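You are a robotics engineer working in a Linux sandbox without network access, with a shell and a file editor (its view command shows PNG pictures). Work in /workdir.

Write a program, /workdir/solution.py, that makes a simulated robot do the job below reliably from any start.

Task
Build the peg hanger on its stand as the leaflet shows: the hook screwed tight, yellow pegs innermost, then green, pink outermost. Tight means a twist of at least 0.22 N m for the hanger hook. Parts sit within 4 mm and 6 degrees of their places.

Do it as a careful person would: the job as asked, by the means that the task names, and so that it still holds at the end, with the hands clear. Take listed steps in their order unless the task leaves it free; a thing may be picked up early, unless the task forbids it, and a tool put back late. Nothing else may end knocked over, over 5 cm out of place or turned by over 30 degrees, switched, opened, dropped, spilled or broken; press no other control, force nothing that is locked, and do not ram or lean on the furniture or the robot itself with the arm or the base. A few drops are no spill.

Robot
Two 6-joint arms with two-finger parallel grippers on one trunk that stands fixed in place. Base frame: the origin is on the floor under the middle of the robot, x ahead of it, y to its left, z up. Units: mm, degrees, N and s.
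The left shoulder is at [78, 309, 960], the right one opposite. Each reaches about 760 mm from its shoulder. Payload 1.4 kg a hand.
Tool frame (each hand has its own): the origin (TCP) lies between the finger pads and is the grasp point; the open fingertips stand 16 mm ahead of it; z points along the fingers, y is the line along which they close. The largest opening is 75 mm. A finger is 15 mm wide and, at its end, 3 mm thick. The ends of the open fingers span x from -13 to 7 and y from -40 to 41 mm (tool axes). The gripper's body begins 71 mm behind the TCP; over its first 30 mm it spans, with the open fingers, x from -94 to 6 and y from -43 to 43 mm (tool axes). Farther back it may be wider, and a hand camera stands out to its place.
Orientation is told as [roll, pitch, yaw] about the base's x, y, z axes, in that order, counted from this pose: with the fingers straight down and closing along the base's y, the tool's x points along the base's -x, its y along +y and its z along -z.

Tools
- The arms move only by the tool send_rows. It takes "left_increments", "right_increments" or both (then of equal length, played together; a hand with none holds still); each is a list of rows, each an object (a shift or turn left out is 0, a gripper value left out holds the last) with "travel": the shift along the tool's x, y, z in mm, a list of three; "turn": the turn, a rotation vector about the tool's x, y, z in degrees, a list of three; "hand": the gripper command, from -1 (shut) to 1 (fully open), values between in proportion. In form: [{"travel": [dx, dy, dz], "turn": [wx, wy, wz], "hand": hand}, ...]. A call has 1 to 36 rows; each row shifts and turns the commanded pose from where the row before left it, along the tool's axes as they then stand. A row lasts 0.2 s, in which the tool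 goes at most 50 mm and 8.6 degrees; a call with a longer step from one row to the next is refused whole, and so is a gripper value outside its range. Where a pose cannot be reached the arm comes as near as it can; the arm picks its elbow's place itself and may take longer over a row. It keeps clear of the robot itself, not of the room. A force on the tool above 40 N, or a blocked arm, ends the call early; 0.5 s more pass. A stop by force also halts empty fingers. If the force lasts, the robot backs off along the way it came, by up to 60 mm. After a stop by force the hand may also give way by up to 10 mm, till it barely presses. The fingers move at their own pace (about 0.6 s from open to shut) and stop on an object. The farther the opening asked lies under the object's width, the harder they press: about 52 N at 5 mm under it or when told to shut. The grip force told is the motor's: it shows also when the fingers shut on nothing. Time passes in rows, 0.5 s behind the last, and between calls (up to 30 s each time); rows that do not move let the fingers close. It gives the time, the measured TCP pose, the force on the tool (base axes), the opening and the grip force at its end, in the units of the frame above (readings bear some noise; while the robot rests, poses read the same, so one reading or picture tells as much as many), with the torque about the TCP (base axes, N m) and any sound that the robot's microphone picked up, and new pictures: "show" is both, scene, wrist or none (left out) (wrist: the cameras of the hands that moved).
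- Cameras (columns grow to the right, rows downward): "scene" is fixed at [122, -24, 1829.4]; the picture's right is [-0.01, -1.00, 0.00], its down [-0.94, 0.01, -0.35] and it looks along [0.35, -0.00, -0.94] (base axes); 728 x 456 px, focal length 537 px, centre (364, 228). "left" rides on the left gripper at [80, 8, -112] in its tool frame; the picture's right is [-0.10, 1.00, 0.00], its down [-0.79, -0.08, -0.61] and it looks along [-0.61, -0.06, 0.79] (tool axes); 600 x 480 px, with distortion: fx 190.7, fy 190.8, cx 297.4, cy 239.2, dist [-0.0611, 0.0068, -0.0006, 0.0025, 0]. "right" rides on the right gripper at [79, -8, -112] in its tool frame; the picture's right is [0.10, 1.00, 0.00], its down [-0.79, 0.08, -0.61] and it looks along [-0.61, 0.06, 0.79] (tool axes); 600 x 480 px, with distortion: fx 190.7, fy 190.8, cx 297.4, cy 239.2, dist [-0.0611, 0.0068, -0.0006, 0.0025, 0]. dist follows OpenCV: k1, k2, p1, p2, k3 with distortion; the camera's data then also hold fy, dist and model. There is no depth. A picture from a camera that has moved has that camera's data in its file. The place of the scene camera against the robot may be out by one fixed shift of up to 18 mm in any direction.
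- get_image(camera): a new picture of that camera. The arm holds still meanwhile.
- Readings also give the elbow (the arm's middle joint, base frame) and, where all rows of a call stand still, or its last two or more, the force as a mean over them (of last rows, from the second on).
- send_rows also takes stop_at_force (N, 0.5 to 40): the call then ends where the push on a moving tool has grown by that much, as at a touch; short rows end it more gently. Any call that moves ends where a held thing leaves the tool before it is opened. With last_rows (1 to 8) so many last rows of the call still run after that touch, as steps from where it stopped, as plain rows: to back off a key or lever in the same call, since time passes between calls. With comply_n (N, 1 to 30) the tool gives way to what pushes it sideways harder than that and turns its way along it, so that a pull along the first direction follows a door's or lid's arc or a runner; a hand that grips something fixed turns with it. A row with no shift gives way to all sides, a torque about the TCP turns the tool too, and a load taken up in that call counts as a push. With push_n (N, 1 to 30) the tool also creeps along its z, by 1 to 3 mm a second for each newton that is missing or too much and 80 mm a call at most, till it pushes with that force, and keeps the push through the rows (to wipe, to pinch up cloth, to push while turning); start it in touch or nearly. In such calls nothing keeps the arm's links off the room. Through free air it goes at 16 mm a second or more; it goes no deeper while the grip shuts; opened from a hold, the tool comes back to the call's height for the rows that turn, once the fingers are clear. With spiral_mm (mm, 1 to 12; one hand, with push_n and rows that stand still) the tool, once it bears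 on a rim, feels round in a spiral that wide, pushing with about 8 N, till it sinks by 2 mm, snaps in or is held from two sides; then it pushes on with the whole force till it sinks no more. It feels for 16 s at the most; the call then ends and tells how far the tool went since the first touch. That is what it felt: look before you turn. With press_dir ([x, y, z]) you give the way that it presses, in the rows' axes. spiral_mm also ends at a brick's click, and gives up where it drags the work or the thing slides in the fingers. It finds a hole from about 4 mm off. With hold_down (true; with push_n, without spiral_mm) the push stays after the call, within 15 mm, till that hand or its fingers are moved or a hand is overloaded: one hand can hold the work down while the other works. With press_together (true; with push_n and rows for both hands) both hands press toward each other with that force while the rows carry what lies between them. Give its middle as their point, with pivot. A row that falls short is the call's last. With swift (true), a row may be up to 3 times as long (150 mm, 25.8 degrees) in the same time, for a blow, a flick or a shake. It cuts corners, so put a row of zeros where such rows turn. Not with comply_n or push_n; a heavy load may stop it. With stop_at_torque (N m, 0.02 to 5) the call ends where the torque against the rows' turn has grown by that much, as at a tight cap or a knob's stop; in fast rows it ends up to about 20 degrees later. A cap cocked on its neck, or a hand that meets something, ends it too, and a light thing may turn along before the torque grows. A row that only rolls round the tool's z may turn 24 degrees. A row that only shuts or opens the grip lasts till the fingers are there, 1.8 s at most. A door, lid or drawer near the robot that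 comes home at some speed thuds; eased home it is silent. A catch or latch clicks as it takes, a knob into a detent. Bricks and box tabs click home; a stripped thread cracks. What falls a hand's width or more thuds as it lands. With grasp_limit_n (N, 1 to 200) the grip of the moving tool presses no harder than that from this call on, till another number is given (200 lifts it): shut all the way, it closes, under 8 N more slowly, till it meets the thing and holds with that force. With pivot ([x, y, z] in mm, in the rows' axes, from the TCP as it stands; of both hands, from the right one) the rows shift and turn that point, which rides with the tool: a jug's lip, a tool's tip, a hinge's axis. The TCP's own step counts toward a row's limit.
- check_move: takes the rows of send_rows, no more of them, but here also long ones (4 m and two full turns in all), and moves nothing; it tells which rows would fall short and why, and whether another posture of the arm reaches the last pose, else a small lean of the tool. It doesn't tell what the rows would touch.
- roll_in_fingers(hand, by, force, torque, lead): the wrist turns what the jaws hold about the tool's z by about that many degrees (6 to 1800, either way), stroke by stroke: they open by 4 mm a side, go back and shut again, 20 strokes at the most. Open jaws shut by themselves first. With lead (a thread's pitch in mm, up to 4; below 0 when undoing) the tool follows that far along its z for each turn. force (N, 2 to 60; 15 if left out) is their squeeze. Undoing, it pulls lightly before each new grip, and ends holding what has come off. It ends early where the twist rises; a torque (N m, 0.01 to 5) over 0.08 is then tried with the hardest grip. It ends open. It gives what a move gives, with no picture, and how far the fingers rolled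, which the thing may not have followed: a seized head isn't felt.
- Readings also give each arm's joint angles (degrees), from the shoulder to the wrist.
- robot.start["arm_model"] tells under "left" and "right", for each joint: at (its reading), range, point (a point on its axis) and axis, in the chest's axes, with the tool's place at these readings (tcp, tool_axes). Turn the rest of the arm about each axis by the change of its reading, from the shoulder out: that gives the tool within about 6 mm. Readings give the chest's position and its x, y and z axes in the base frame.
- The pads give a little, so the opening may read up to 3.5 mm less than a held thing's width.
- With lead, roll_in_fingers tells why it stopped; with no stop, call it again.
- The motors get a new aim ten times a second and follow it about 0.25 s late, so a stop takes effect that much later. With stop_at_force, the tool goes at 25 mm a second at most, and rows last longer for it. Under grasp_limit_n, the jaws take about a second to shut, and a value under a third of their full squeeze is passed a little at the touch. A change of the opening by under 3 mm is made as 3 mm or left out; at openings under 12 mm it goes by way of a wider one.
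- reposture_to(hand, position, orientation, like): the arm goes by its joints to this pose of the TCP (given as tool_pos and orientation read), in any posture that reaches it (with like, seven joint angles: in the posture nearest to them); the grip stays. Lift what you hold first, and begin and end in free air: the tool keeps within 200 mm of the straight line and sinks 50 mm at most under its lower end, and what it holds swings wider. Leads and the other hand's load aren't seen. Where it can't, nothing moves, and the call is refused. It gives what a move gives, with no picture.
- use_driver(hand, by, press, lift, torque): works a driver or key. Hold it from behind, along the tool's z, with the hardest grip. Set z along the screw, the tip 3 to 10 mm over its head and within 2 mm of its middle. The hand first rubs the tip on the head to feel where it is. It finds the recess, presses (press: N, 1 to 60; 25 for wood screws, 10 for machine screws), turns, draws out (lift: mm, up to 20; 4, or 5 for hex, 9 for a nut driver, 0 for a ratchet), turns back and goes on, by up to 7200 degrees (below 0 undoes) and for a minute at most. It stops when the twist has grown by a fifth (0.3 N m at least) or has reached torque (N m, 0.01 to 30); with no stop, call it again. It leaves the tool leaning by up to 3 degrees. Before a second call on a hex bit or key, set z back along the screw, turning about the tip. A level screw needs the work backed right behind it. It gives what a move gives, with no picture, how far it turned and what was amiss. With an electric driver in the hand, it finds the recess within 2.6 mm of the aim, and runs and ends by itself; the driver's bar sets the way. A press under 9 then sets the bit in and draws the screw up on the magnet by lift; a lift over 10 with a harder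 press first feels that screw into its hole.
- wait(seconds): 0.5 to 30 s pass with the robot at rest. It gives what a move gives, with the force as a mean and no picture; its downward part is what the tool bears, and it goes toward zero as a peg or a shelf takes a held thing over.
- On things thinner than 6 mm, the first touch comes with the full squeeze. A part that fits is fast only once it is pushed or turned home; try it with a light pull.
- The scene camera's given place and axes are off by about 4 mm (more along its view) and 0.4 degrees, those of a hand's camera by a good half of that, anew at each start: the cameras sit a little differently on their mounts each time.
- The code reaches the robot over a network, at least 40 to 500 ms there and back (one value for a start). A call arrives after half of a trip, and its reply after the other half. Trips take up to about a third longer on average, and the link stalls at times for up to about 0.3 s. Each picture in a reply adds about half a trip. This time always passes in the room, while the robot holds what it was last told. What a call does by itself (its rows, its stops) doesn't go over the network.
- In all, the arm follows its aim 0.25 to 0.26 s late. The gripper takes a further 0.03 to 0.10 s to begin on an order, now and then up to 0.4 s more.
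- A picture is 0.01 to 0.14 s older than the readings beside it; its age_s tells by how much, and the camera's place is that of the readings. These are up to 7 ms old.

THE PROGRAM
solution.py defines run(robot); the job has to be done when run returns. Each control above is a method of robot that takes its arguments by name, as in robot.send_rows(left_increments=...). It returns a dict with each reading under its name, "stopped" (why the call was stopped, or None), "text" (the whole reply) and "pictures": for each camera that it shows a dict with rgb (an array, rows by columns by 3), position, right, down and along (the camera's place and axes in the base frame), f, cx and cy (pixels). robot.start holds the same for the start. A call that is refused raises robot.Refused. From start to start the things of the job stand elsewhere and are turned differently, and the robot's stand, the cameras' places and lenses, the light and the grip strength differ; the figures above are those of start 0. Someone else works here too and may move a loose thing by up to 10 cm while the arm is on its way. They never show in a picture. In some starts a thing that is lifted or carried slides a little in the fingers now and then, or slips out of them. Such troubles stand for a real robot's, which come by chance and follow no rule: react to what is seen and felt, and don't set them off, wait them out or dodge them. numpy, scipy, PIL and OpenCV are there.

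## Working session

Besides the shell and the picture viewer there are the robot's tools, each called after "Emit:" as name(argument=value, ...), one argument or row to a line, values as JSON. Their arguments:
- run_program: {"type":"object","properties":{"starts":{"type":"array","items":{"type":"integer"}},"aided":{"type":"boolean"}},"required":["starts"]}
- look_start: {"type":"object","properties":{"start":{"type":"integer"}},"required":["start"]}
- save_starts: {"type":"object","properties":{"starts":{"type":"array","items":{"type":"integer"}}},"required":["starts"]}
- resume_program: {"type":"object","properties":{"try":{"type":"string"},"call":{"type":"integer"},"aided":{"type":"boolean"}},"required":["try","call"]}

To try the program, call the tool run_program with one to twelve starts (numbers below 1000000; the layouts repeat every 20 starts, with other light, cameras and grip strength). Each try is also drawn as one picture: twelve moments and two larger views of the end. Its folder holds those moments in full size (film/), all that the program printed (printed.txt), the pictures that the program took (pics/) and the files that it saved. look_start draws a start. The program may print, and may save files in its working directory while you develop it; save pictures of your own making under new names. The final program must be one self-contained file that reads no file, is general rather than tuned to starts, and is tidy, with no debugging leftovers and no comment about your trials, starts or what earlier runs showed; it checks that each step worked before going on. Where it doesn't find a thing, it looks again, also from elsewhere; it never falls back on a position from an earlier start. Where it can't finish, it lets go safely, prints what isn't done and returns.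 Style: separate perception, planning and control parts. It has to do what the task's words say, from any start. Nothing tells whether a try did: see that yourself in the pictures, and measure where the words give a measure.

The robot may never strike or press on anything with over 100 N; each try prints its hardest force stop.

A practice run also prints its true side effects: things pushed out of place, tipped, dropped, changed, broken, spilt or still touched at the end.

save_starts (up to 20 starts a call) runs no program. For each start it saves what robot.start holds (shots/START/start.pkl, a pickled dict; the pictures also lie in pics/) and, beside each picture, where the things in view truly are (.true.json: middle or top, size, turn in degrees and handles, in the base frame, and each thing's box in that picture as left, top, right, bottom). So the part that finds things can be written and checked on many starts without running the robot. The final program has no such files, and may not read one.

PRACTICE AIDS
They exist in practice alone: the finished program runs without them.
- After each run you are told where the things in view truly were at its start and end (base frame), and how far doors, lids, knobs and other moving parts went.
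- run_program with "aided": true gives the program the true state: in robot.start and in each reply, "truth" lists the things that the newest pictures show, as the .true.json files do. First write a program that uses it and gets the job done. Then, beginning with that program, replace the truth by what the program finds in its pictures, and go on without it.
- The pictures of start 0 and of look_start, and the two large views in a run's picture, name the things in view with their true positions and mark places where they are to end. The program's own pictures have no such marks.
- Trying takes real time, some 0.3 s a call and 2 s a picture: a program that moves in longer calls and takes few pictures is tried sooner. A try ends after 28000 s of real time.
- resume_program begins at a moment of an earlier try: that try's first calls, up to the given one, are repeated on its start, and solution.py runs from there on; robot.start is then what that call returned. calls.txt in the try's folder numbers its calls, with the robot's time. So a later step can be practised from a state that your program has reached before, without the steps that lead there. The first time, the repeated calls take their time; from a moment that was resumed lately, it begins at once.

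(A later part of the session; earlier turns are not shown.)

```bash
cd /workdir; sed -n 330,640p src/g_job.py
```

```text
        for index, heading in enumerate((-20, -55)):
            self.go(hand, lookout(hand.limb, self.world.pose(self.stand)[:3, 3] + (TENON_TOP + 35) * Z, heading, 35), FULL_OPENING)
            view = hand.view()
            if not self.world.measure(view, self.stand, KNOCK):
                raise Setback("the stand is not where it seemed")
            if not index:
                self.world.square_up(view, self.stand)
            LOG("STAND", self.world.pose(self.stand)[:3, 3], yaw_of(self.world.pose(self.stand)))

    def inspect(self):
        """Looks at the hanger from all sides; a part that no picture shows in its place counts as lost."""
        world, parts = self.world, self.hanger()
        looks = [self.look_at_hanger(hand, *parts) for hand in self.visits(HANGER_LOOKOUTS, world.pose(self.stand)[:3, 3])]
        for part in parts:
            verdicts = [seen[part] for seen in looks]
            LOG("INSPECT", part, verdicts)
            if part.part is PEG or not self.screwed:
                if False in verdicts and True not in verdicts:
                    self.lose(part, "is no longer in its place")
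                if world.stack(part) == [part]:
                    world.judge(part)
        self.inspected = True

    def find(self, things):
        """Looks for those things whose place is unknown, from above and then with each hand."""
        if all(thing.place is not None for thing in things):
            return
        LOG("FIND", [str(thing) for thing in things if thing.place is None])
        for view in itertools.chain([self.overview()], self.tour(MORE_LOOKOUTS), self.tour(FIRST_LOOKOUTS)):
            self.search(view, fallen=True)
            if all(thing.place is not None for thing in things):
                return
        raise Setback(f"the {next(thing for thing in things if thing.place is None)} is nowhere to be seen")

    def seek_anew(self, things):
        """Looks over the whole table again, and trusts nothing that was seen of those things that lie loose."""
        for thing in things:
            if not thing.seat:
                self.world.forget(thing)
        for view in itertools.chain([self.overview()], self.tour(FIRST_LOOKOUTS)):
            self.search(view, fallen=True)

    def look(self, hand, *things, passing=()):
        """Takes a hand's picture, seeks the stand and these things in it, and measures some others in passing."""
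        self.latest, sought = hand.view(), (self.stand, *things)
        things = dict.fromkeys(thing for thing in (*sought, *passing) if thing and thing.place is not None)
        return {thing: self.world.measure(self.latest, thing, KNOCK if thing in sought else None) for thing in things}

    def look_at_hanger(self, hand, *things):
        """The same for the hanger, which sits loosely on the stand and may have rocked, as may its arms."""
        frame = [thing for thing in self.hanger() if thing.part in (HUB, ARM)]
        for thing in frame:
            if thing is self.hub:
                self.world.jostle(thing, (0.1, 0.1, 0.1, 0.7, 0.7, 1))
            else:
                self.world.jostle(thing, (0.05, 0.05, 0.05, 0.1, 0.1, 0.4), TONGUE * X)
        if self.tight:
            self.world.align(self.hub, self.square, HUB_PLAY)
        seen = self.look(hand, *things, passing=frame[::-1])
        verdicts = [seen[thing] for thing in frame]
        self.absences = self.absences + 1 if self.screwed and False in verdicts and True not in verdicts else 0
        if self.absences:
            raise (Ruin if self.absences > 2 else Setback)("the hanger is not on its stand")
        return seen

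    def look_at_seat(self, hand, seat, thing=None):
        """The same for a seat and the thing in it, or for a thing on the table."""
        if seat and seat not in self.holes:
            return self.look_at_hanger(hand, seat.base, thing)
        return self.look(hand, seat.base if seat else thing, passing=[thing] + self.nearby(thing) if thing else ())

    def lose(self, thing, why):
        """Forgets where a thing was, hunts the latest picture for it, and breaks off the step."""
        self.world.forget(thing)
        self.search(self.latest, fallen=True)
        raise Setback(f"the {thing} {why}")

    def nearby(self, thing, count=2):
        place = self.world.pose(thing)[:3, 3]
        others = [other for other in self.world.known(thing, self.leaflet, self.rails) if not other.holder]
        return sorted(others, key=lambda other: norm(self.world.pose(other)[:3, 3] - place))[:count]

    def hanger(self):
        """The parts that are on the stand, the hub first."""
        return self.world.stack(self.stand)[1:]

    # ---- Moving

    def go(self, hand, tool, opening=None):
        for other in self.hands.values():
            if other is not hand:
                self.park(other)
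        self.travel(hand, hand.limb.joints_for(tool), opening)

    def travel(self, hand, joints, opening=None):
        waypoints = self.planner.route(hand.limb, joints, opening)
        if waypoints is None:
            raise Setback("no clear way")
        hand.sweep(waypoints, opening)

    def park(self, hand):
        if np.abs(hand.target - PARKED).max() > 3:
            self.travel(hand, PARKED)

    @staticmethod
    def standoff(tool, thing):
        """Where an empty hand waits before it takes the thing at this pose, and after it lets go."""
        return shifted(tool, way_in(tool) * (1 if thing.part in (PEG, ARM) else 1.4))

    def retire(self, hand, thing):
        hand.refuge = hand.limb.joints_for(self.standoff(hand.tool(), thing))
        hand.withdraw()

    def pick(self, carry):
        world, hand, thing, grasp = self.world, self.hands[carry.limb.side], carry.thing, carry.grasp
        planned, seat = world.pose(thing) @ grasp.tool, thing.seat
        away = way_out(seat.depth if seat else 0, planned)
        self.go(hand, self.standoff(planned, thing), self.planner.opening(thing, grasp))
        hand.refuge = hand.target
        for attempt in range(5):
            seen = self.look_at_seat(hand, seat, thing)[thing]
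            if not attempt and (seen is False or not (seen or seat)):
                self.lose(thing, "is not where it was")
            goal = world.pose(thing) @ grasp.tool
            if seat and thing.part is PEG:
                goal = pose(planned[:3, :3], goal[:3, 3])
            moved, miss = between(planned, goal), between(hand.tool(), goal)
            LOG("pick", miss, moved)
            if seen is False or norm(moved[:3]) > (14 if attempt else 8) or norm(moved[3:]) > 8:
                raise Setback(f"the {thing} has moved")
            if not attempt:
                hand.settle(shifted(goal, 5 * Z), 4, 4, tries=1)
            elif norm(miss[:2]) > 1.5 + 0.3 * attempt or abs(miss[2]) > 1 + 0.3 * attempt:
                hand.settle(goal, 1.8, 1.5)
            else:
                break
        if not hand.grasp(grasp.width):
            self.lose(thing, "was missed by the fingers")
        self.fumbles = 0
        place, jacobian = world.locate(thing)
        tool = hand.tool()
        centred = shifted(place, tool[:3, 1] * (tool[:3, 1] @ (tool[:3, 3] - (place @ grasp.tool)[:3, 3])))
        world.put(thing, centred, spread(1.2, 2), (place, jacobian), hand.limb)
        hand.refuge = hand.limb.joints_for(shifted(tool, place[:3, 3] - centred[:3, 3] + away))
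        if seat and thing.part is PEG:
            self.draw(hand, thing, place)
        hand.withdraw()
        self.check_grip(hand, thing)

    def draw(self, hand, peg, home):
        """Eases a peg's handles up into its hole; off the middle, they catch under the rim."""
        def lacking(rise):
            return apply(home, (rise - PEG_HANDLES) * Z) - apply(self.world.pose(peg), -PEG_HANDLES * Z)

        for attempt in range(6):
            hand.glide(shifted(hand.tool(), lacking(12)), 3, calming=4)
            hand.correct()
            LOG("draw", attempt, lacking(12))
            hand.glide(shifted(hand.tool(), lacking(28)), 0.7, calming=3, wobble=1.2 + 0.6 * attempt)
            LOG("draw", attempt, lacking(28), hand.reply[hand.side + "_ft_force"])
            if lacking(23)[2] < 0:
                return
        raise Setback(f"the {peg} does not come out")

    def check_grip(self, hand, thing, seat=None, shift=SLIP):
        self.look_at_seat(hand, seat)
        seen = self.world.measure(self.latest, thing, shift)
        if hand.limb.opening < 3 or seen is False and shift is SLIP:
            raise Setback(f"the {thing} is not in the fingers as it should be")

    def place(self, carry):
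        world, hand, thing, seat = self.world, self.hands[carry.limb.side], carry.thing, carry.goal.seat
        if seat:
            local = min(seat.poses, key=lambda local: norm(between(world.pose(seat.base) @ local, carry.goal.pose)))
            self.insert(hand, thing, seat, local)
            if seat.base in self.arms:
                self.straighten(hand, thing, seat)
        else:
            self.set_down(hand, thing, carry.goal.pose)
        place, jacobian = world.locate(thing)
        world.put(thing, place, spread(1.2, 2), (place, jacobian))
        thing.seat, self.inspected = seat, False
        if seat is self.stud:
            self.screwed, self.dragged = 0.0, []
            self.stroke(hand, carry.grasp)
        hand.relax()
        hand.fingers(self.planner.opening(thing, carry.grasp))
        if thing in self.hanger():
            world.jostle(self.hub, (0.3, 0.3, 0.2, 1.5, 1.5, 1))
        self.retire(hand, thing)
        if self.look_at_seat(hand, seat, thing)[thing] is False:
            self.lose(thing, "did not stay where it was put")
        LOG("PLACED", thing, between(carry.goal.pose, world.pose(thing)))
        if seat:
            world.judge(thing)

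    def straighten(self, hand, peg, ring):
        """With a peg in its ring for a handle, turns the hanger to the middle of its play on the stand."""
        world = self.world
        world.jostle(self.hub, (0, 0, 0, 0, 0, 2))
        LOG("tie", world.misfit(peg, ring)[0])
        world.tie(peg, ring, 3)
        askew = np.mean([yaw_of(inverse(self.square @ arm.seat.poses[0]) @ world.pose(arm)) for arm in self.arms if arm.seat])
        LOG("askew", askew)
        if abs(askew) > 0.6:
            spot, centre = world.pose(peg), world.pose(self.hub)[:3, 3]
            before, shift = hand.tool(), between(spot, swung(spot, centre, -np.clip(askew, -3, 3)))[:3]
            hand.glide(shifted(hand.limb.chain(hand.target)[0], shift), 2, calming=6)
            world.swing(self.hub, -askew * np.clip(between(before, hand.tool())[:3] @ shift / (shift @ shift), 0, 1))

    def set_down(self, hand, thing, goal):
        tool = goal @ inverse(self.world.grip(thing))
        self.go(hand, shifted(tool, 0.7 * way_out(0, tool)))
        hand.refuge = hand.target
        self.check_grip(hand, thing)
        hand.glide(shifted(goal, -2 * Z) @ inverse(self.world.grip(thing)), 4, 1)

    def lay_aside(self, hand, thing):
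        """Lets a held thing down on a free part of the table, where it has to be found anew."""
        tool = self.planner.resting_place(hand.limb, thing)
        self.go(hand, shifted(tool, way_in(tool)))
        hand.refuge = hand.target
        hand.glide(tool)
        self.world.forget(thing)
        hand.fingers(FULL_OPENING)
        hand.withdraw()

    def insert(self, hand, thing, seat, local):
        """Lines a held thing up over its seat by sight, and works it in with a light touch."""
        world, peg = self.world, thing.part is PEG

        def home():
            return world.pose(seat.base) @ local

        def tool_for(place, rise, probe=np.zeros(6)):
            return place @ nudge(at(*seat.tip + rise * Z), probe) @ at(*-seat.tip) @ inverse(world.grip(thing))

        def tip_miss():
            return apply(inverse(home()) @ world.pose(thing), seat.tip) - seat.tip

        def astray():
            """Whether the thing has slid off the seat's mouth."""
            at_mouth = seat.tip + max(0, seat.depth - tip_miss()[2]) * Z
            return norm((apply(inverse(home()) @ world.pose(thing), at_mouth) - seat.tip)[:2]) > (BESIDE_RING if peg else seat.doubt + 0.8)

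        def hover(slack):
            for attempt in range(4):
                hand.settle(tool_for(home(), seat.depth + 8), slack, 3.5, apply(home(), seat.tip + (seat.depth + 8) * Z), 2)
                self.check_grip(hand, thing, seat)
                LOG("hover", tip_miss(), between(home(), world.pose(thing))[3:])
                if norm(tip_miss()[:2]) < slack + 0.3 * attempt:
                    break
            return home()

        def sink(aim, rise, stride, probes):
            """Goes down until the tip is no higher than this; where it is held up, goes on with the next probe.

            A ring gives way to a peg, so a peg keeps to its first aim.
            """
            for stall, probe in enumerate(probes):
                before = np.inf
                while tip_miss()[2] < before - 2:
                    before = tip_miss()[2]
                    tool = tool_for(aim if peg else home(), max(rise, before - stride), probe)
                    hand.glide(tool, stride / 6, (not peg) + stall / 2, 5)
                    self.check_grip(hand, thing, seat, PIVOT)
                    LOG("sink", stall, tip_miss(), between(home(), world.pose(thing))[3:], between(aim, home()))
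                    if astray():
                        return False
                    if tip_miss()[2] < rise + (4 if peg else 2.5):
                        return True
            return False

        bearings = rot(np.outer(137 * np.arange(10), Z)) @ X
        spiral = [np.r_[0.6 * np.sqrt(n) * bearing, 0, 0, (0, 0, 2, -2)[n % 4] * (1 + n // 4)] for n, bearing in enumerate(bearings)]
        rocking = (np.r_[tip_miss()[:2], 0, 2.2 * bearing] for bearing in bearings)
        self.go(hand, tool_for(home(), seat.depth + 18))
        hand.refuge = hand.target
        self.check_grip(hand, thing, seat)
        for first in range(0, len(spiral), 2):
            aim = hover({PEG: 2.2, HOOK: 1}.get(thing.part, 1.5))
            if sink(aim, max(seat.depth - (9 if peg else 6), 0), 20 if peg else 16, spiral[first:first + 2]):
                if sink(aim, 0, 14 + seat.depth / 3.5, spiral[:6 if peg else 1]) or not peg and sink(aim, 0, 5, rocking):
                    return
                break
        raise Setback(f"the {thing} does not go in")


def run(robot):
    Job(robot).build()


def DUMP(*arguments):
    pass
```

```bash
cd /workdir; cat src/f_control.py; ls runs/041_start2038 | head -30; grep -n "21[3-8]" runs/041_start2038/calls.txt | head -12 | cut -c1-250
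```

```text
# ======================================================================================
# Control
# ======================================================================================

class Setback(Exception):
    """A step did not work; the job looks again and tries anew."""


class Resistance(Setback):
    """A turn has met with the torque at which it was to stop."""


class Ruin(Setback):
    """Something has gone wrong that the job cannot mend."""


class Hand:
    """Drives one soft arm.  Its joints stick, so fine moves carry a small tremor that dies away."""
    STIFFNESS = np.array([80, 80, 80, 10, 10, 10]) * RAD
    FRICTION = np.array([0.25, 0.2, 0.25, 0.42, 0.55, 0.38])
    FRICTION_PER_LOAD = np.array([0, 0.09, 0.06, 0.25, 0.2, 0])
    TREMOR_SIGNS = np.array([1, 1, -1, -1, -1, 1])

    def __init__(self, robot, world, side):
        self.robot, self.world, self.side = robot, world, side
        self.limb = world.limbs[side]
        self.linkage = self.limb.linkage
        self.aim, self.target = told_pose(robot.start, side), self.limb.joints
        self.reply, self.refuge, self.misses, self.adrift = robot.start, None, np.zeros((0, 6)), True

    def take(self, reply):
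        """Notes the readings.  A stop is a setback, unless the arm was only held up when it had arrived."""
        self.reply = reply
        NOTE(self, reply)
        for side, limb in self.world.limbs.items():
            limb.note(limb.linkage.backward(told_pose(reply, side)))
            limb.opening = reply[side + "_gripper_width"]
        if reply["stopped"]:
            self.aim, self.adrift = told_pose(reply, self.side), True
            if "blocked" not in reply["stopped"] or np.abs(self.limb.joints - self.target).max() > 1.5:
                self.target = self.limb.joints
                raise (Resistance if "torque grew" in reply["stopped"] else Setback)(reply["stopped"])
        if "out of reach" in reply["text"]:
            self.anchor()
            raise Setback("the arm fell short")

    def anchor(self):
        """Makes the robot's commanded pose known: the rows only add to it, and a stop sets it adrift."""
        self.aim, self.target, self.adrift = told_pose(self.reply, self.side), self.limb.joints, False
        self.take(self.robot.reposture_to(hand=self.side, position=self.reply[self.side + "_tool_pos"],
                                          orientation=self.reply[self.side + "_orientation"],
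                                          like=self.reply[self.side + "_joint angles"]))

    def send(self, path, opening=None, **options):
        """Commands these joint angles, one after the other."""
        rows = []
        for joints in path:
            limits = self.linkage.limits
            goal = self.linkage.forward(np.clip(joints, limits[:, 0] + (1, 1, -3, 1, 1, 1), limits[:, 1] - 1))
            goal = shifted(goal, self.trim(goal[:3, 3]))
            start, twist = self.aim, between(self.aim, goal)
            count = int(max(norm(twist[:3]) / 48, norm(twist[3:]) / 8.3)) + 1
            for share in np.arange(1, count + 1) / count:
                ahead = nudge(start, share * twist)
                step = between(np.eye(4), inverse(self.aim) @ ahead)
                rows.append({"travel": step[:3].tolist(), "turn": step[3:].tolist()})
                self.aim = ahead
        if opening is not None:
            rows[0]["hand"] = 2 * opening / FULL_OPENING - 1
        for first in range(0, len(rows), 36):
            self.take(self.robot.send_rows(**{self.side + "_increments": rows[first:first + 36]}, **options))
            if self.reply["stopped"]:
                break

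    def trembling(self, path, calming=10, strength=1.6):
        """The path with a tremor on it, which fades while the arm stays at its end."""
        sizes = np.r_[np.full(len(path), strength), np.linspace(strength, 0.55, calming), 0]
        path = list(path) + [path[-1]] * (calming + 1)
        tremor = self.TREMOR_SIGNS * (self.FRICTION + self.FRICTION_PER_LOAD * np.abs(self.limb.gravity(self.target)))
        return [joints + tremor * size * (-1) ** row for row, (joints, size) in enumerate(zip(path, sizes))]

    def tool(self):
        return self.limb.tool()[0]

    def sweep(self, waypoints, opening=None):
        """A quick move through free air that ends slowly."""
        if self.adrift:
            self.anchor()
        path = spaced(self.linkage, [self.target] + waypoints, 30, 7)
        quick, slow = path[:-1], spaced(self.linkage, ([self.target] + path)[-2:], 6, 2)
        self.target = waypoints[-1]
        self.send(quick + self.trembling(slow, 7), opening)
        miss = self.correct()
        if norm(miss[:3]) > 15 or norm(miss[3:]) > 3:
            self.misses, self.adrift = self.misses[1:], True
            raise Setback("the arm did not get there")

    def correct(self):
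        """At rest in free air: gives the twist that is missing to the target, and allows for it from now on."""
        tool = self.linkage.forward(self.limb.joints)
        miss, trim = between(tool, self.linkage.forward(self.target)), self.trim(tool[:3, 3])
        LOG("  miss", self.side, miss, trim, self.target)
        self.misses = np.vstack([np.r_[tool[:3, 3], np.clip(miss[:3] + trim, -8, 8)], self.misses])
        return miss

    def trim(self, position):
        """The shift of the command that makes up for the misses noted lately near this position."""
        weights = 0.75 ** np.arange(len(self.misses)) * np.exp(-0.5 * (norm(self.misses[:, :3] - position) / 70) ** 2)
        return weights @ self.misses[:, 3:] / (weights.sum() + 0.9)

    def line(self, goal, step, wobble):
        start = self.limb.chain(self.target)[0]
        twist = between(start, goal)
        count = int(1.3 * max(norm(twist[:3]), 2 * norm(twist[3:])) / step) + 1
        tools = [shifted(nudge(start, twist * np.sin(row / count * np.pi / 2)), wobble * np.sqrt(row / count) * rot(50 * row * Z) @ X)
                 for row in range(1, count)]
        return [self.limb.joints_for(tool) for tool in tools + [goal]]

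    def glide(self, goal, step=4.0, force=0.0, calming=10, wobble=0.0):
        """A straight move that ends slowly; it may spiral round its line and may end pressing down with a force."""
        path = self.line(goal, step, wobble)
        if self.linkage.room(path[-1]) < min(-1, self.linkage.room(self.target) - 1):
            raise Setback("the arm does not reach that far")
        self.target = path[-1]
        self.send(self.trembling(path + [self.pressing(self.target, force)] * bool(force), calming))

    def turn(self, centre, angle, force, stop_at_torque=None):
        """Swings the tool round an upright axis while it presses down; with no torque to stop at, it trembles."""
        start, count = self.limb.chain(self.target)[0], int(abs(angle) / 3) + 1
        path = [self.limb.joints_for(swung(start, centre, angle * (row + 1) / count)) for row in range(count)]
        self.target, path = path[-1], [self.pressing(joints, force) for joints in path]
        if stop_at_torque:
            self.send(path, stop_at_torque=stop_at_torque)
        else:
            self.send(self.trembling(path, 7))

    def pressing(self, joints, force):
        """The command, a little past these angles, at which the tool bears down with this force."""
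        return joints - self.linkage.jacobian(joints)[2] * force / RAD / 1000 / self.STIFFNESS

    def settle(self, goal, across, upright, point=None, tries=3):
        """Brings the tool, or a point that it carries, to rest at the goal in free air."""
        point = goal[:3, 3] if point is None else point
        for _ in range(tries):
            self.glide(goal, 8)
            miss = carried(point - goal[:3, 3]) @ self.correct()
            if norm(miss[:2]) < across and abs(miss[2]) < upright:
                return

    def withdraw(self):
        """Goes straight back to where the hand was last in free air."""
        self.glide(self.limb.chain(self.linkage.within(self.refuge, 1))[0], 7, calming=3)
        self.refuge = None

    def relax(self):
        """Takes all load off the arm where it stands."""
        self.target = self.limb.joints
        self.send(self.trembling([self.target], 4, 0.9))

    def fingers(self, opening):
        self.send([self.target] * 5, opening)

    def grasp(self, width):
        """Shuts the fingers and tells whether they hold something so wide."""
        self.fingers(0)
        LOG("shut", self.limb.opening, width)
        return -4 < self.limb.opening - width < 2.5

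    def view(self):
        return self.world.view(self.side, self.robot.get_image(camera=self.side)["pictures"][self.side])


def LOG(*arguments):
    pass


def NOTE(*arguments):
    pass
calls.txt
d0000_find_the_parts_1.pkl
d0023_put_the_hub_on_the_stand_1.pkl
d0047_put_the_arms_into_the_hub_1.pkl
d0066_put_the_arms_into_the_hub_2.pkl
d0089_put_the_arms_into_the_hub_3.pkl
d0112_put_the_arms_into_the_hub_4.pkl
d0129_put_the_arms_into_the_hub_5.pkl
d0154_put_the_arms_into_the_hub_6.pkl
d0173_put_the_arms_into_the_hub_7.pkl
d0197_check_the_arms_1.pkl
d0207_put_the_hook_on_the_hub_1.pkl
d0217_put_the_hook_on_the_hub_2.pkl
d0252_put_the_hook_on_the_hub_3.pkl
d0291_put_the_hook_on_the_hub_4.pkl
d0324_put_the_hook_on_the_hub_5.pkl
d0357_put_the_hook_on_the_hub_6.pkl
d0373_put_the_hook_on_the_hub_7.pkl
d0406_put_the_hook_on_the_hub_8.pkl
d0439_put_the_hook_on_the_hub_9.pkl
d0472_put_the_hook_on_the_hub_10.pkl
d0505_put_the_hook_on_the_hub_11.pkl
d0521_put_the_hook_on_the_hub_12.pkl
d0537_put_the_hook_on_the_hub_13.pkl
d0570_put_the_hook_on_the_hub_14.pkl
d0586_put_the_hook_on_the_hub_15.pkl
film
film.png
log.txt
pics
78:78 214.1 s send_rows
79:79 214.2 s get_image
80:80 217.7 s send_rows
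81:81 217.8 s get_image
213:213 556.6 s get_image
214:214 558.9 s send_rows
215:215 562.4 s send_rows
216:216 562.5 s get_image
217:217 568.9 s send_rows
218:218 569.8 s reposture_to
564:564 2130.2 s send_rows
565:565 2135.8 s send_rows
```

View /workdir/runs/041_start2038/film.png

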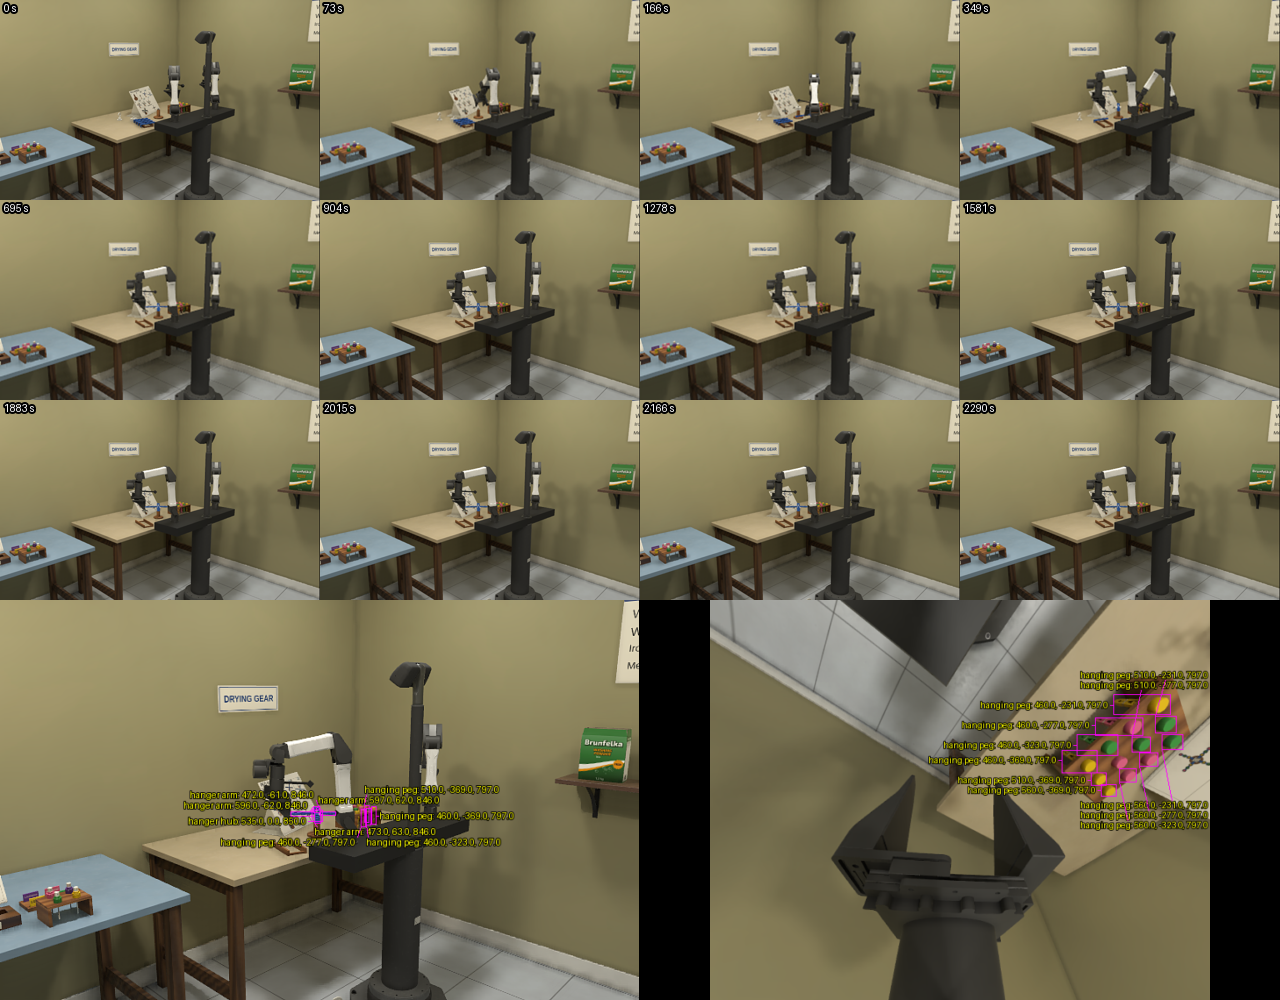

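```bash
cd /workdir; cat dev/vw.py | head -30; cat dev/hooks.py | head -80; python3 dev/vw.py 2 2 150,120,450,400 runs/041_start2038 83 83r 84 84r
```

```text
"""usage: vw.py cols scale crop dir n n n...  (n: overlay, nr: raw), crop in 1x upright pixels"""
import sys;sys.path.insert(0,'/workdir/dev')
from lib import *
cols,sc=int(sys.argv[1]),float(sys.argv[2]);c=[int(x) for x in sys.argv[3].split(',')];ims=[];D=sys.argv[4]
for n in sys.argv[5:]:
    if '.' in n:im=cv2.imread(f'{D}/{n}')[...,::-1];im=cv2.resize(im,None,fx=sc,fy=sc,interpolation=cv2.INTER_CUBIC)
    else:
        v,d=loadview(f"{D}/v{int(n.rstrip('r')):03d}.pkl");im=cv2.resize(d['rgb'],None,fx=sc,fy=sc,interpolation=cv2.INTER_CUBIC)
        for i,(name,col,M,h,u) in enumerate(d['things']):
            if u and n[-1]!='r':
                for p in v.project(apply(M,Matcher(v,PARTS[name],col,screens_of(d,i)).features(M).points)):cv2.circle(im,tuple(np.round(((p+.5)*sc-.5)*16).astype(int)),10,(255,0,0),-1,cv2.LINE_AA,4)
        if v.camera!='scene':im=im[::-1,::-1]
    im=np.ascontiguousarray(im[int(c[1]*sc):int(c[3]*sc),int(c[0]*sc):int(c[2]*sc)]);cv2.putText(im,n,(3,14),0,.5,(255,0,0),1);ims.append(im)
tile(ims,cols,'/workdir/v/a.png')
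"""development logging"""
import lib,time,pickle,traceback
from lib import *
T0=time.time();F=open('log.txt','w');J=None;N=[0];buf=[];CALLS=[0,0.]
def log(*a):
    if a and a[0]=="SETBACK" and not isinstance(a[1],Setback):a=a+(traceback.format_exc(),)
    if buf:print('   see',' | '.join(buf),file=F);buf.clear()
    if a:print(f'[{CALLS[1]:.0f}]',*[f'{x:.2f}' if isinstance(x,(float,np.floating)) else x for x in a],file=F,flush=True)
def trace(view,thing,fit,place,expected):
    if fit:d=between(place,fit.pose);s=d+fit.pull;buf.append(f'{thing.part.name} {fit.quality:.2f}/{fit.seen:.1f}/{fit.evidence:.0f} {norm(d[:3]):.1f} X{s@np.linalg.solve(expected+fit.covariance,s):.0f}')
    else:buf.append(thing.part.name+' -')
def show(view,things):
    W=J.world
    if not hasattr(view,'n'):
        log();N[0]+=1;view.n=N[0];view.shown=set();view.png=cv2.imencode('.png',view.image.astype(np.uint8))[1];buf.insert(0,f'#{N[0]}')
    view.shown|=set(things);view.pose=W.camera(view)[0]
    pickle.dump(dict(camera=view.camera,jpg=view.png,pose=view.pose,told=view.told,focal=view.focal,middle=view.middle,dist=view.distortion,things=[(t.part.name,t.colour,W.pose(t),bool(t.holder),t in view.shown) for t in W.known()],tools={k:(l.tool()[0],l.opening) for k,l in W.limbs.items()}),open(f'v{view.n:03d}.pkl','wb'))
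_measure,_search=World.measure,Job.search
def measure(self,view,thing,*a):
    if not hasattr(view,'n'):show(view,[])
    r=_measure(self,view,thing,*a);show(view,[thing]);return r
def search(self,view,*a,**k):
    if not hasattr(view,'n'):show(view,[])
    before=set(self.world.known());_search(self,view,*a,**k);show(view,self.world.known())
    for t in set(self.world.known())-before:
        if self.surveyed:P=self.world.pose(t);log('FOUND',t,P[:3,3],P[2,:3],yawof(P),'seat' if t.seat else '')
World.measure,Job.search=measure,search
KNOWN=("time","left_","right_","chest","left joints allow","right joints allow")
def note(hand,reply):
    CALLS[1]=reply['time']
    extra=[l for l in reply['text'].splitlines() if not l.startswith(KNOWN)]
    if extra and not all(l.startswith(('Done','Moved','done')) for l in extra):
        if extra!=note.last:log('TEXT',hand.side,extra,*([reply[hand.side+k] for k in('_ft_force','_torque','_tool_pos')]+[hand.tool()[:3,3]] if reply['stopped'] else []))
        note.last=extra
note.last=None
def seats():return [J.tenon,J.stud]+J.holes+J.sockets+sum(J.rings.values(),[])
def dump(name):
    W=J.world;S=seats();name=f'd{J.robot.calls:04d}_{name}'
    pickle.dump(dict(flags={k:getattr(J,k) for k in('surveyed','inspected','tight','screwed','square','dragged')},mean=W.belief.mean,cov=W.belief.covariance,things=[(t.place,t.holder and t.holder.side,t.seat and S.index(t.seat),t.home) for t in W.things],hands={k:(h.aim,h.target,h.misses,h.limb.joints,h.limb.opening,h.refuge) for k,h in J.hands.items()}),open(name+'.pkl','wb'));log('DUMP',name,'call',J.robot.calls,'real',round(time.time()-T0),'cpu',round(time.process_time()))
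lib.LOG=log;lib.TRACE=trace;lib.NOTE=note;lib.DUMP=dump
class Counted:
    def __init__(s,robot,start):s.robot,s.start,s.calls,s.Refused=robot,start,0,robot.Refused
    def __getattr__(s,k):
        s.calls+=1;return getattr(s.robot,k)
def job(robot):
    global J
    pickle.dump(dict(robot.start),open('start.pkl','wb'))
    J=Job(Counted(robot,robot.start));return J
def restore(robot,path,start):
    global J
    J=Job(Counted(robot,pickle.load(open(start,'rb'))));W=J.world;d=pickle.load(open(path,'rb'));S=seats()
    W.belief.mean,W.belief.covariance=d['mean'],d['cov']
    for t,(p,h,s,*o) in zip(W.things,d['things']):t.place,t.holder,t.seat,t.home=p,h and W.limbs[h],None if s is None else S[s],(o or [True])[0]
    J.__dict__.update(d.get('flags',{}))
    for k,h in J.hands.items():h.aim,h.target,h.misses,h.limb.joints,h.limb.opening,h.refuge=d['hands'][k];h.reply=robot.start
    return J
```

```bash
cd /workdir; cat src/e_planning.py
```

```text
# ======================================================================================
# Planning
# ======================================================================================

FULL_OPENING = 75.0
JOINT_MARGIN = 3.5


@dataclass(eq=False)
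class Grasp:
    """The tool's pose in a part's frame, the part's width there, and how good a hold that is.

    The plain grasps are a thinner set for searches over many places.
    """
    tool: np.ndarray
    width: float
    worth: float
    plain: bool = False

    @property
    def opening(self):
        return min(FULL_OPENING, self.width + (20 if self.width > 30 else 13))


def pinches(point, width, worth, bites, yaws, plain=True, tilts=range(-180, 180, 5)):
    """Grasps that close on a point across the part's z; a bite is how far the tips reach past it."""
    return [Grasp(at(*point, yaw + half) @ pose(rot((180 - tilt) * Y)) @ at(1 + 0.15 * (bite - 4), 0, bite - 16),
                  width, worth + 0.06 * bite, plain and tilt % 10 in (0, 4) and bite == bites[0])
            for yaw, half, tilt, bite in itertools.product(yaws, (0, 180), tilts, bites)]


def dipped(grasp, depth):
    """The grasp moved along the part's z until the fingertips reach so far below its origin."""
    tips = apply(grasp.tool, np.array([(x, 0, z) for x, z, _ in FINGER_TIP[:2]]))
    return Grasp(shifted(grasp.tool, (-depth - tips[:, 2].min()) * Z), grasp.width, grasp.worth, grasp.plain)


def eye_grasps(tilts):
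    """Grasps across the hook's eye and on its faces."""
    return pinches((0, 0, HOOK_EYE), 44, 1, (12,), [90], tilts=tilts) + pinches((0, 0, HOOK_EYE - 2), 7.5, 1, (16,), [0], tilts=tilts)


def part_grasps():
    hub = [grasp for yaw in (0, 90) for x in (-14, 0, 14)
           for grasp in pinches(rot(yaw * Z) @ (x, 0, 18), 52, 1 - abs(x) / 30, (10,), [yaw], x == 0)]
    hub += pinches((0, 0, STUD_TOP - 9), 9.4, -1, (8,), range(0, 180, 30))
    hub += pinches((0, 0, STUD_TOP - 4), 9.4, -1.5, (4, 7), range(0, 180, 10), tilts=range(54, 72, 2))
    arm = [grasp for x in (-64, -57, -50, -43) for grasp in pinches((x, 0, -4), 19.7, 1, (7, 4, 11), [0], x == -57)]
    arm += pinches((RINGS[0], 0, -4), 29.8, 0.2, (7, 9), [0])
    arm += pinches((RINGS[0], 0, -4), 29.8, -0.1, (7, 9), (-20, -10, 10, 20), tilts=range(-40, 41, 5))
    hook = eye_grasps(range(-60, 61, 5)) + pinches((0, 0, HOOK_EYE), 44, 0, (3,), [90], tilts=range(-110, 111, 5))
    hook += [grasp for x in both(18) for grasp in pinches((x, 0, HOOK_EYE + 4), 7.5, -1, (6,), [0], tilts=(60, 64))]
    hook += [grasp for skew in (-30, -15, 15, 30) for grasp in
             pinches((0, 0, HOOK_EYE + 2), 45.3 - abs(skew) / 12, -1 - abs(skew) / 20, (4 + abs(skew) / 3,), [90 + skew], tilts=(60, 64))]
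    peg = [dipped(grasp, depth) for yaw in range(0, 180, 15) for depth in (8, 7)
           for grasp in pinches((0, 0, 0), 22.2, depth / 4 - 1, (5,), [yaw], yaw % 30 == 0 and depth == 8, range(-110, 111, 5))]
    return {HUB: hub, ARM: arm, HOOK: hook, PEG: peg}


def round_spans(z, width):
    return [(z * Z, rot(yaw * Z) @ X, width) for yaw in range(0, 180, 15)]


GRASPS, TURNING_GRASPS = part_grasps(), eye_grasps([50])
# Where the fingers can close on a part however it lies: a point, the direction across and the width there.
SPANS = {HUB: [(14 * Z, across, 52) for across in (X, Y)],
         ARM: [((x, 0, -4.6), Y, 19.7 if x < RINGS[0] else 29.8) for x in (-52, *RINGS)]
         + [((x, 0, -4.6), Z, ARM_THICK) for x in (-45, 0, 40)],
         HOOK: round_spans(2.4, 52) + [(HOOK_EYE * Z, X, 44), (HOOK_EYE * Z, Y, 7.5)],
         PEG: round_spans(-1, 22.2) + round_spans(-6, 22.2) + [(-74 * Z, X, 8), (-74 * Z, Y, 11)]}


def scoops(part, place):
    """Grasps from above for a part that lies anyhow, with the fingertips just clear of what it lies on."""
    floor = max(TABLE, apply(place, part.body.corners)[:, 2].min())
    for (point, across, width), side, tilt in itertools.product(SPANS[part], (-1, 1), range(-48, 49, 12)):
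        y = side * place[:3, :3] @ across
        if abs(y[2]) < (0.45 if across is Z else 0.3):
            z = rot(tilt * y) @ unit(y[2] * y - Z)
            tool = pose(np.c_[np.cross(y, z), y, z], apply(place, np.array(point))) @ at(1, 0, -9)
            lift = max(0, floor + 2.5 - TABLE - headroom(tool, width + 20))
            if lift < 7:
                yield Grasp(inverse(place) @ shifted(tool, lift * Z), width, -lift / 10 - 2 * abs(y[2]))


class Obstacles:
    """The table and everything on it, as a cloud of points."""

    def __init__(self, world, bodies=()):
        things = [thing for thing in world.known() if not thing.holder]
        clouds = [apply(world.pose(thing), thing.part.body.cloud) for thing in things]
        clouds += [apply(place, body.corners) for body, place in bodies]
        self.owners = np.repeat([id(thing) for thing in things] + [0] * len(bodies), [len(cloud) for cloud in clouds])
        self.cloud = np.vstack(clouds)
        self.tree = cKDTree(self.cloud)
        self.slabs = [(thing.part.body, inverse(world.pose(thing))) for thing in things if thing.part in (RACK, LEAFLET)]

    def clearance(self, bodies, horizon=25.0, but=None):
        corners = np.vstack([apply(place, body.corners) for body, place in bodies])
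        least = min(horizon, corners[:, 2].min() - TABLE, *(body.distance(apply(back, corners)).min() for body, back in self.slabs))
        for body, place in bodies:
            near = np.array(self.tree.query_ball_point(apply(place, body.centre), body.radius + max(least, 0)), int)
            near = near[self.owners[near] != id(but)]
            if len(near):
                least = min(least, body.distance(apply(inverse(place), self.cloud[near])).min())
        return least

    def elbow_room(self, tool, opening, depth, but, least):
        """A score for the space round the gripper there and on its ways in and out."""
        shifts = [0 * Z, 0.6 * way_in(tool)] + [share * way_out(depth, tool) for share in (0.5, 1)]
        bodies = [hand_at(shifted(tool, shift), opening) for shift in shifts]
        fingers = self.clearance([body for hand in bodies for body in hand[:2]], 5, but)
        if fingers < least:
            return -np.inf
        rest = self.clearance([body for hand in bodies for body in hand[2:]], 15, but)
        return -np.inf if rest < 5 else (fingers - 5) / 3 + (rest - 15) / 15


def hand_at(tool, opening):
    return [(body, tool @ place) for body, place in gripper(opening)]


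@functools.cache
def fits(part, grasp):
    """Whether the fingers can shut on the part there, even if a little off, without meeting it elsewhere first."""
    cloud = apply(inverse(grasp.tool), part.body.cloud)
    cloud = np.vstack([cloud + (x, 0, -1.5) for x in both(2.5)])
    gaps = [body.distance(apply(inverse(place), cloud)).min() for body, place in gripper(grasp.width + 2)]
    return min(gaps[:2]) > 0 and min(gaps[2:]) > 3


def way_in(tools):
    """The shift to where an empty hand waits before a grasp and after it: upward and toward the wrist."""
    return 40 * unit(Z - tools[..., :3, 2])


def way_out(depths, tools):
    """The shift that lifts a part straight out of a seat so deep, or off the table."""
    depths = np.asarray(depths, float)[..., None]
    return np.where(depths > 0, (depths + 18) * Z, 1.2 * way_in(tools))


def ease(limb, tools, depths):
    """A score for working at these tool poses: lower where work has failed before, minus infinity where the arm cannot."""
    scores, tilt = np.full(tools.shape[:-2], -np.inf, np.float32), np.arccos(np.clip(-tools[..., 2, 2], -1, 1)) / RAD
    down = tilt < 85
    low, high = tools[down], tools[down]
    high[:, :3, 3] += way_out(np.broadcast_to(depths, down.shape)[down], low)
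    joints = np.array([limb.rough_joints(low), limb.rough_joints(high)])
    room = limb.linkage.room(joints).min(0) - JOINT_MARGIN
    stretch = np.maximum(Linkage.STRAIGHT_ELBOW + 12 - joints[..., 2].min(0), 0)
    comfort = np.minimum(room, 20) / 25 - np.maximum(tilt[down] - 35, 0) / 40 - stretch / 5
    comfort -= 0.3 * sum(np.abs(joints[0] - snag).max(-1) < 8 for snag in limb.snags)
    scores[down] = np.where(room > 0, comfort, -np.inf)
    return scores


def headroom(tools, opening=0.0):
    """How far the gripper stays above the table at these poses."""
    corners = [(x, y, z) for x, z, thick in FINGER_TIP[:2] for y in both(opening / 2 + thick)] + [(102, y, -102) for y in both(25)]
    return (tools[..., 2, :3] @ np.transpose(corners)).min(-1) + tools[..., 2, 3] - TABLE


def free_turn(limb, tool, centre):
    """How many degrees the arm can swing the tool clockwise round an upright axis."""
    room = limb.linkage.room(limb.rough_joints(np.array([swung(tool, centre, -angle) for angle in range(130)])))
    return int(np.cumprod(room > 2).sum())


def lookout(limb, point, heading, tilt):
    """A tool pose at this point and heading, tilted about as asked, that the arm can take."""
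    tilts = sorted(range(0, 75, 5), key=lambda other: abs(other - tilt))
    tools = at(*point, heading) @ np.array([pose(rot((180 - other) * Y)) for other in tilts])
    return tools[np.minimum(limb.linkage.room(limb.rough_joints(tools)), 2 * JOINT_MARGIN).argmax()]


@dataclass
class Station:
    """A pose that a part has or may get: on the table, or in a seat."""
    seat: Seat
    pose: np.ndarray
    thing: Thing = None

    @property
    def depth(self):
        return self.seat.depth if self.seat else 0


@dataclass
class Carry:
    """One pick and place: which hand takes which thing how, and where it brings it."""
    thing: Thing
    limb: Limb
    grasp: Grasp
    goal: Station
    score: float


class Planner:
    LEG_COST, FAIR = 4.5, -3.3

    def __init__(self, world):
        self.world = world

    def stations(self, seat):
        return [Station(seat, self.world.pose(seat.base) @ local) for local in seat.poses]

    @staticmethod
    def table_stations(part, obstacles, rests, step, turn, most=None):
        """Ways to lay the part on free places of the table."""
        grid = np.stack(np.meshgrid(*map(np.arange, *TABLE_AREA, (40, step)), [TABLE]), -1).reshape(-1, 3)
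        stations = []
        for base in (base for rest in rests for base in part.stances(rest, turn)):
            points = apply(base, part.body.core[:25]) + grid[:, None]
            gaps = obstacles.tree.query(points, distance_upper_bound=50)[0].min(1)
            inside = ((points[..., :2] > TABLE_AREA[0] + 20) & (points[..., :2] < TABLE_AREA[1] - 150)).all((1, 2))
            stations += [Station(None, shifted(base, spot)) for spot in grid[(gaps > 40) & inside]]
        return [stations[index] for index in RANDOM.permutation(len(stations))[:most]]

    def resting_place(self, limb, thing):
        """A tool pose that lets a held thing down on the table, far from all else and about as it will lie."""
        obstacles, grip, options = Obstacles(self.world), self.world.grip(thing), []
        corners = np.vstack([apply(place, body.corners) for body, place in gripper(limb.opening) + [(thing.part.body, grip)]])
        for x, y, tilt in itertools.product(range(400, 640, 40), range(-480, 481, 40), range(-30, 51, 10)):
            tool = at(x, y, 0, np.arctan2(y - limb.linkage.base[1], x - limb.linkage.base[0]) / RAD) @ pose(rot((180 - tilt) * Y))
            tool[2, 3] = TABLE + 3 - apply(tool, corners)[:, 2].min()
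            gap = obstacles.tree.query(apply(tool, corners[::9]), distance_upper_bound=90)[0].min()
            flat = max(rest[2, :3] @ (tool @ grip)[2, :3] for rest in thing.part.rests)
            options.append((ease(limb, tool[None], 0)[0] + min(gap, 90) / 20 + 4 * flat, tool))
        return max(options, key=lambda option: option[0])[1]

    def opening(self, thing, grasp):
        """How far to open the fingers round a thing: wide where it stands free, since a touch may tip it over."""
        tool, obstacles = self.world.pose(thing) @ grasp.tool, Obstacles(self.world)
        needed, ample = (obstacles.elbow_room(tool, grasp.opening + more, 0, thing, 0) for more in (0, 26))
        return grasp.opening if thing.seat or ample <= needed - 0.1 else min(FULL_OPENING, grasp.opening + 16)

    def plan(self, things, seat, stopovers=(), grip=None):
        """The first carry on the best way to bring one of the things to the seat, or None.

        It tries a single carry, then ways by the stopovers or the table, then ways that turn the thing over.
        """
        part, obstacles, goals = things[0].part, Obstacles(self.world), self.stations(seat)
        plain = [grasp for grasp in GRASPS[part] if grasp.plain]
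        best = self.search(obstacles, things, goals, [], [] if grip else GRASPS[part], grip)
        if best is None or best.score < self.FAIR:
            stops = [station for other in stopovers for station in self.stations(other)]
            stops = stops or self.table_stations(part, obstacles, part.rests[:1], 40, 15)
            other = self.search(obstacles, things, goals, stops, plain, grip)
            best = max(filter(None, (best, other)), key=lambda carry: carry.score, default=None)
        if best is None:
            stops = [station for other in stopovers for station in self.stations(other)]
            stops += self.table_stations(part, obstacles, part.rests, 80, 30, 1500)
            lying = part.rests + [self.world.pose(thing) for thing in things if not (thing.seat or thing.holder)]
            best = self.search(obstacles, things, goals, stops, plain + [grasp for place in lying for grasp in scoops(part, place)], grip)
        return best

    def search(self, obstacles, things, goals, stops, grasps, grip):
        """Finds the best chain of carries; the room for the gripper is checked only along chains that look best."""
        starts = [Station(thing.seat, self.world.pose(thing), thing) for thing in things]
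        stations, grasps, part = starts + goals + stops, grasps + [grip] * bool(grip), things[0].part
        tools = np.array([station.pose for station in stations])[:, None] @ np.array([grasp.tool for grasp in grasps])
        depths = np.array([station.depth for station in stations])[:, None]
        holds = list(itertools.product(self.world.limbs.values(), grasps))
        scores = np.hstack([ease(limb, tools, depths) for limb in self.world.limbs.values()])
        gaps = np.array([-3 if grasp is grip else 1.2 for grasp in grasps])
        scores[np.tile(headroom(tools) < gaps, 2)] = -np.inf
        for index, goal in enumerate(goals, len(starts)):
            if goal.seat.screw:
                screwed = swung(tools[index], goal.pose[:3, 3], -goal.seat.screw)
                scores[index] += np.hstack([ease(limb, screwed, goal.depth) for limb in self.world.limbs.values()])
                scores[index, [grasp.worth < 0 for _, grasp in holds]] = -np.inf
        if grip:
            held = np.array([grasp is grip and limb is things[0].holder for limb, grasp in holds])
            scores[0], scores[:, [grasp is grip for _, grasp in holds] & ~held] = np.where(held, 0, -np.inf), -np.inf
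        usable = np.flatnonzero(np.isfinite(scores).sum(0) > 1)
        scores, holds = scores[:, usable], [holds[index] for index in usable]
        worths = np.array([grasp.worth - self.LEG_COST for _, grasp in holds], np.float32)
        best, checked = None, {(0, hold) for hold in range(len(holds)) if grip}
        for trial in range(900 if holds else 0):
            hope, chain = best_chain(scores, worths, len(starts), len(goals), 4 if stops else 1)
            if hope <= (best.score + 0.003 * trial if best else -np.inf):
                break
            for index, hold in set(chain) - checked:
                station, grasp = stations[index], holds[hold][1]
                tool = station.pose @ grasp.tool
                if grasp is not grip and not fits(part, grasp):
                    scores[:, hold] = -np.inf
                    break
                room = obstacles.elbow_room(tool, grasp.opening, station.depth, station.thing,
                                            -3 if grasp is grip and not station.seat else 1.2)
                scores[index, hold] += room
                if index >= len(starts) + len(goals) and room < -0.5:
                    scores[index] -= 0.1
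                checked.add((index, hold))
            score = sum(scores[index, hold] + worths[hold] / 2 for index, hold in chain)
            if score > (best.score if best else -np.inf):
                best = Carry(stations[chain[0][0]].thing, *holds[chain[0][1]], stations[chain[1][0]], score)
        return best

    def route(self, limb, target, opening=None):
        """Joint waypoints from where the arm is to the target that keep clear of everything."""
        held = self.world.held_by(limb)
        other = next(other for other in self.world.limbs.values() if other is not limb)
        obstacles, start = Obstacles(self.world, other.bodies()), limb.joints

        def clearance(joints):
            bodies = limb.bodies(joints, opening)
            if held:
                bodies.append((held.part.body, limb.chain(joints)[0] @ self.world.grip(held)))
            return obstacles.clearance(bodies)

        ends = [(limb.chain(joints)[0][:3, 3], clearance(joints)) for joints in (start, target)]

        def shortfall(waypoints, enough):
            worst = 0
            for joints in RANDOM.permutation(spaced(limb.linkage, [start] + waypoints, 10, 5)):
                position = limb.linkage.forward(joints + limb.bend(joints))[:3, 3]
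                wanted = min([22] + [gap - 3 + 0.25 * norm(position - end) for end, gap in ends])
                worst = max(worst, wanted - clearance(joints))
                if worst >= enough:
                    break
            return worst

        best, least = None, np.inf
        for waypoints in self.detours(limb, start, target):
            short = shortfall(waypoints, least)
            if short < least:
                best, least = waypoints, short
            if least <= 0:
                break
        return best if least < 12 else None

    @staticmethod
    def detours(limb, start, target):
        """Ways from start to target: straight, then ever higher and nearer to the arm's base, then with sidesteps."""
        linkage = limb.linkage

        def over(joints, rise, back, aside=0):
            tool = shifted(linkage.forward(joints), aside)
            inward = unit((linkage.base - tool[:3, 3]) * (1, 1, 0))
            for more in (0, 30, 60, 100):
                tip = rot(0.2 * more * np.cross(Z, inward))
                via = linkage.backward(pose(tip @ tool[:3, :3], tool[:3, 3] + rise * Z + (back + more / 3) * inward))
                if linkage.room(via) > 2:
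                    break
            return linkage.within(via, 2)

        yield [target]
        for rise, back in ((30, 0), (70, 0), (30, 80), (110, 0), (70, 80), (160, 40), (20, 160), (110, 160)):
            first, last = over(start, rise, back), over(target, rise, back)
            yield from ([first, target], [last, target], [first, last, target])
            if back:
                yield [over(start, rise, 0), first, last, over(target, rise, 0), target]
        for _ in range(80):
            (leave, arrive), rise, back = RANDOM.normal(size=(2, 3)) * (35, 35, 0), RANDOM.uniform(30, 160), RANDOM.uniform(0, 100)
            yield [over(start, 0, 0, leave), over(start, rise, back, leave), over(target, rise, back, arrive),
                   over(target, 15, 0, arrive), target]


def spaced(linkage, waypoints, step, turn):
    """Joint angles along the waypoints, so close that the tool moves about a step or a turn between them."""
    path = []
    for start, end in zip(waypoints, waypoints[1:]):
        twists = np.array([linkage.jacobian(start + share * (end - start)) @ (end - start) for share in (0, 0.5, 1)])
        count = int(max(norm(twists[:, :3]).max() / step, norm(twists[:, 3:]).max() / turn)) + 1
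        path += list(np.linspace(start, end, count + 1)[1:])
    return path


def best_chain(scores, worths, starts, goals, legs):
    """The best score, and its pairs of station and hold, on the way from a start to a goal in so many legs at most.

    The rows of scores are the starts, then the goals, then stops on the way; its columns are the holds.
    """
    value, arrivals, departures = np.full(len(scores), -np.inf, np.float32), [], []
    for _ in range(legs):
        value[:starts], value[starts:starts + goals] = -np.inf, 0
        arriving = scores + value[:, None]
        leaving = scores + (arriving.max(0) + worths)
        value = leaving.max(1)
        arrivals.insert(0, arriving)
        departures.insert(0, leaving)
    station, chain = value[:starts].argmax(), []
    for arriving, leaving in zip(arrivals, departures):
        hold = leaving[station].argmax()
        chain.append((station, hold))
        station = arriving[:, hold].argmax()
        chain.append((station, hold))
        if station < starts + goals:
            break
    return value[:starts].max(), chain
```

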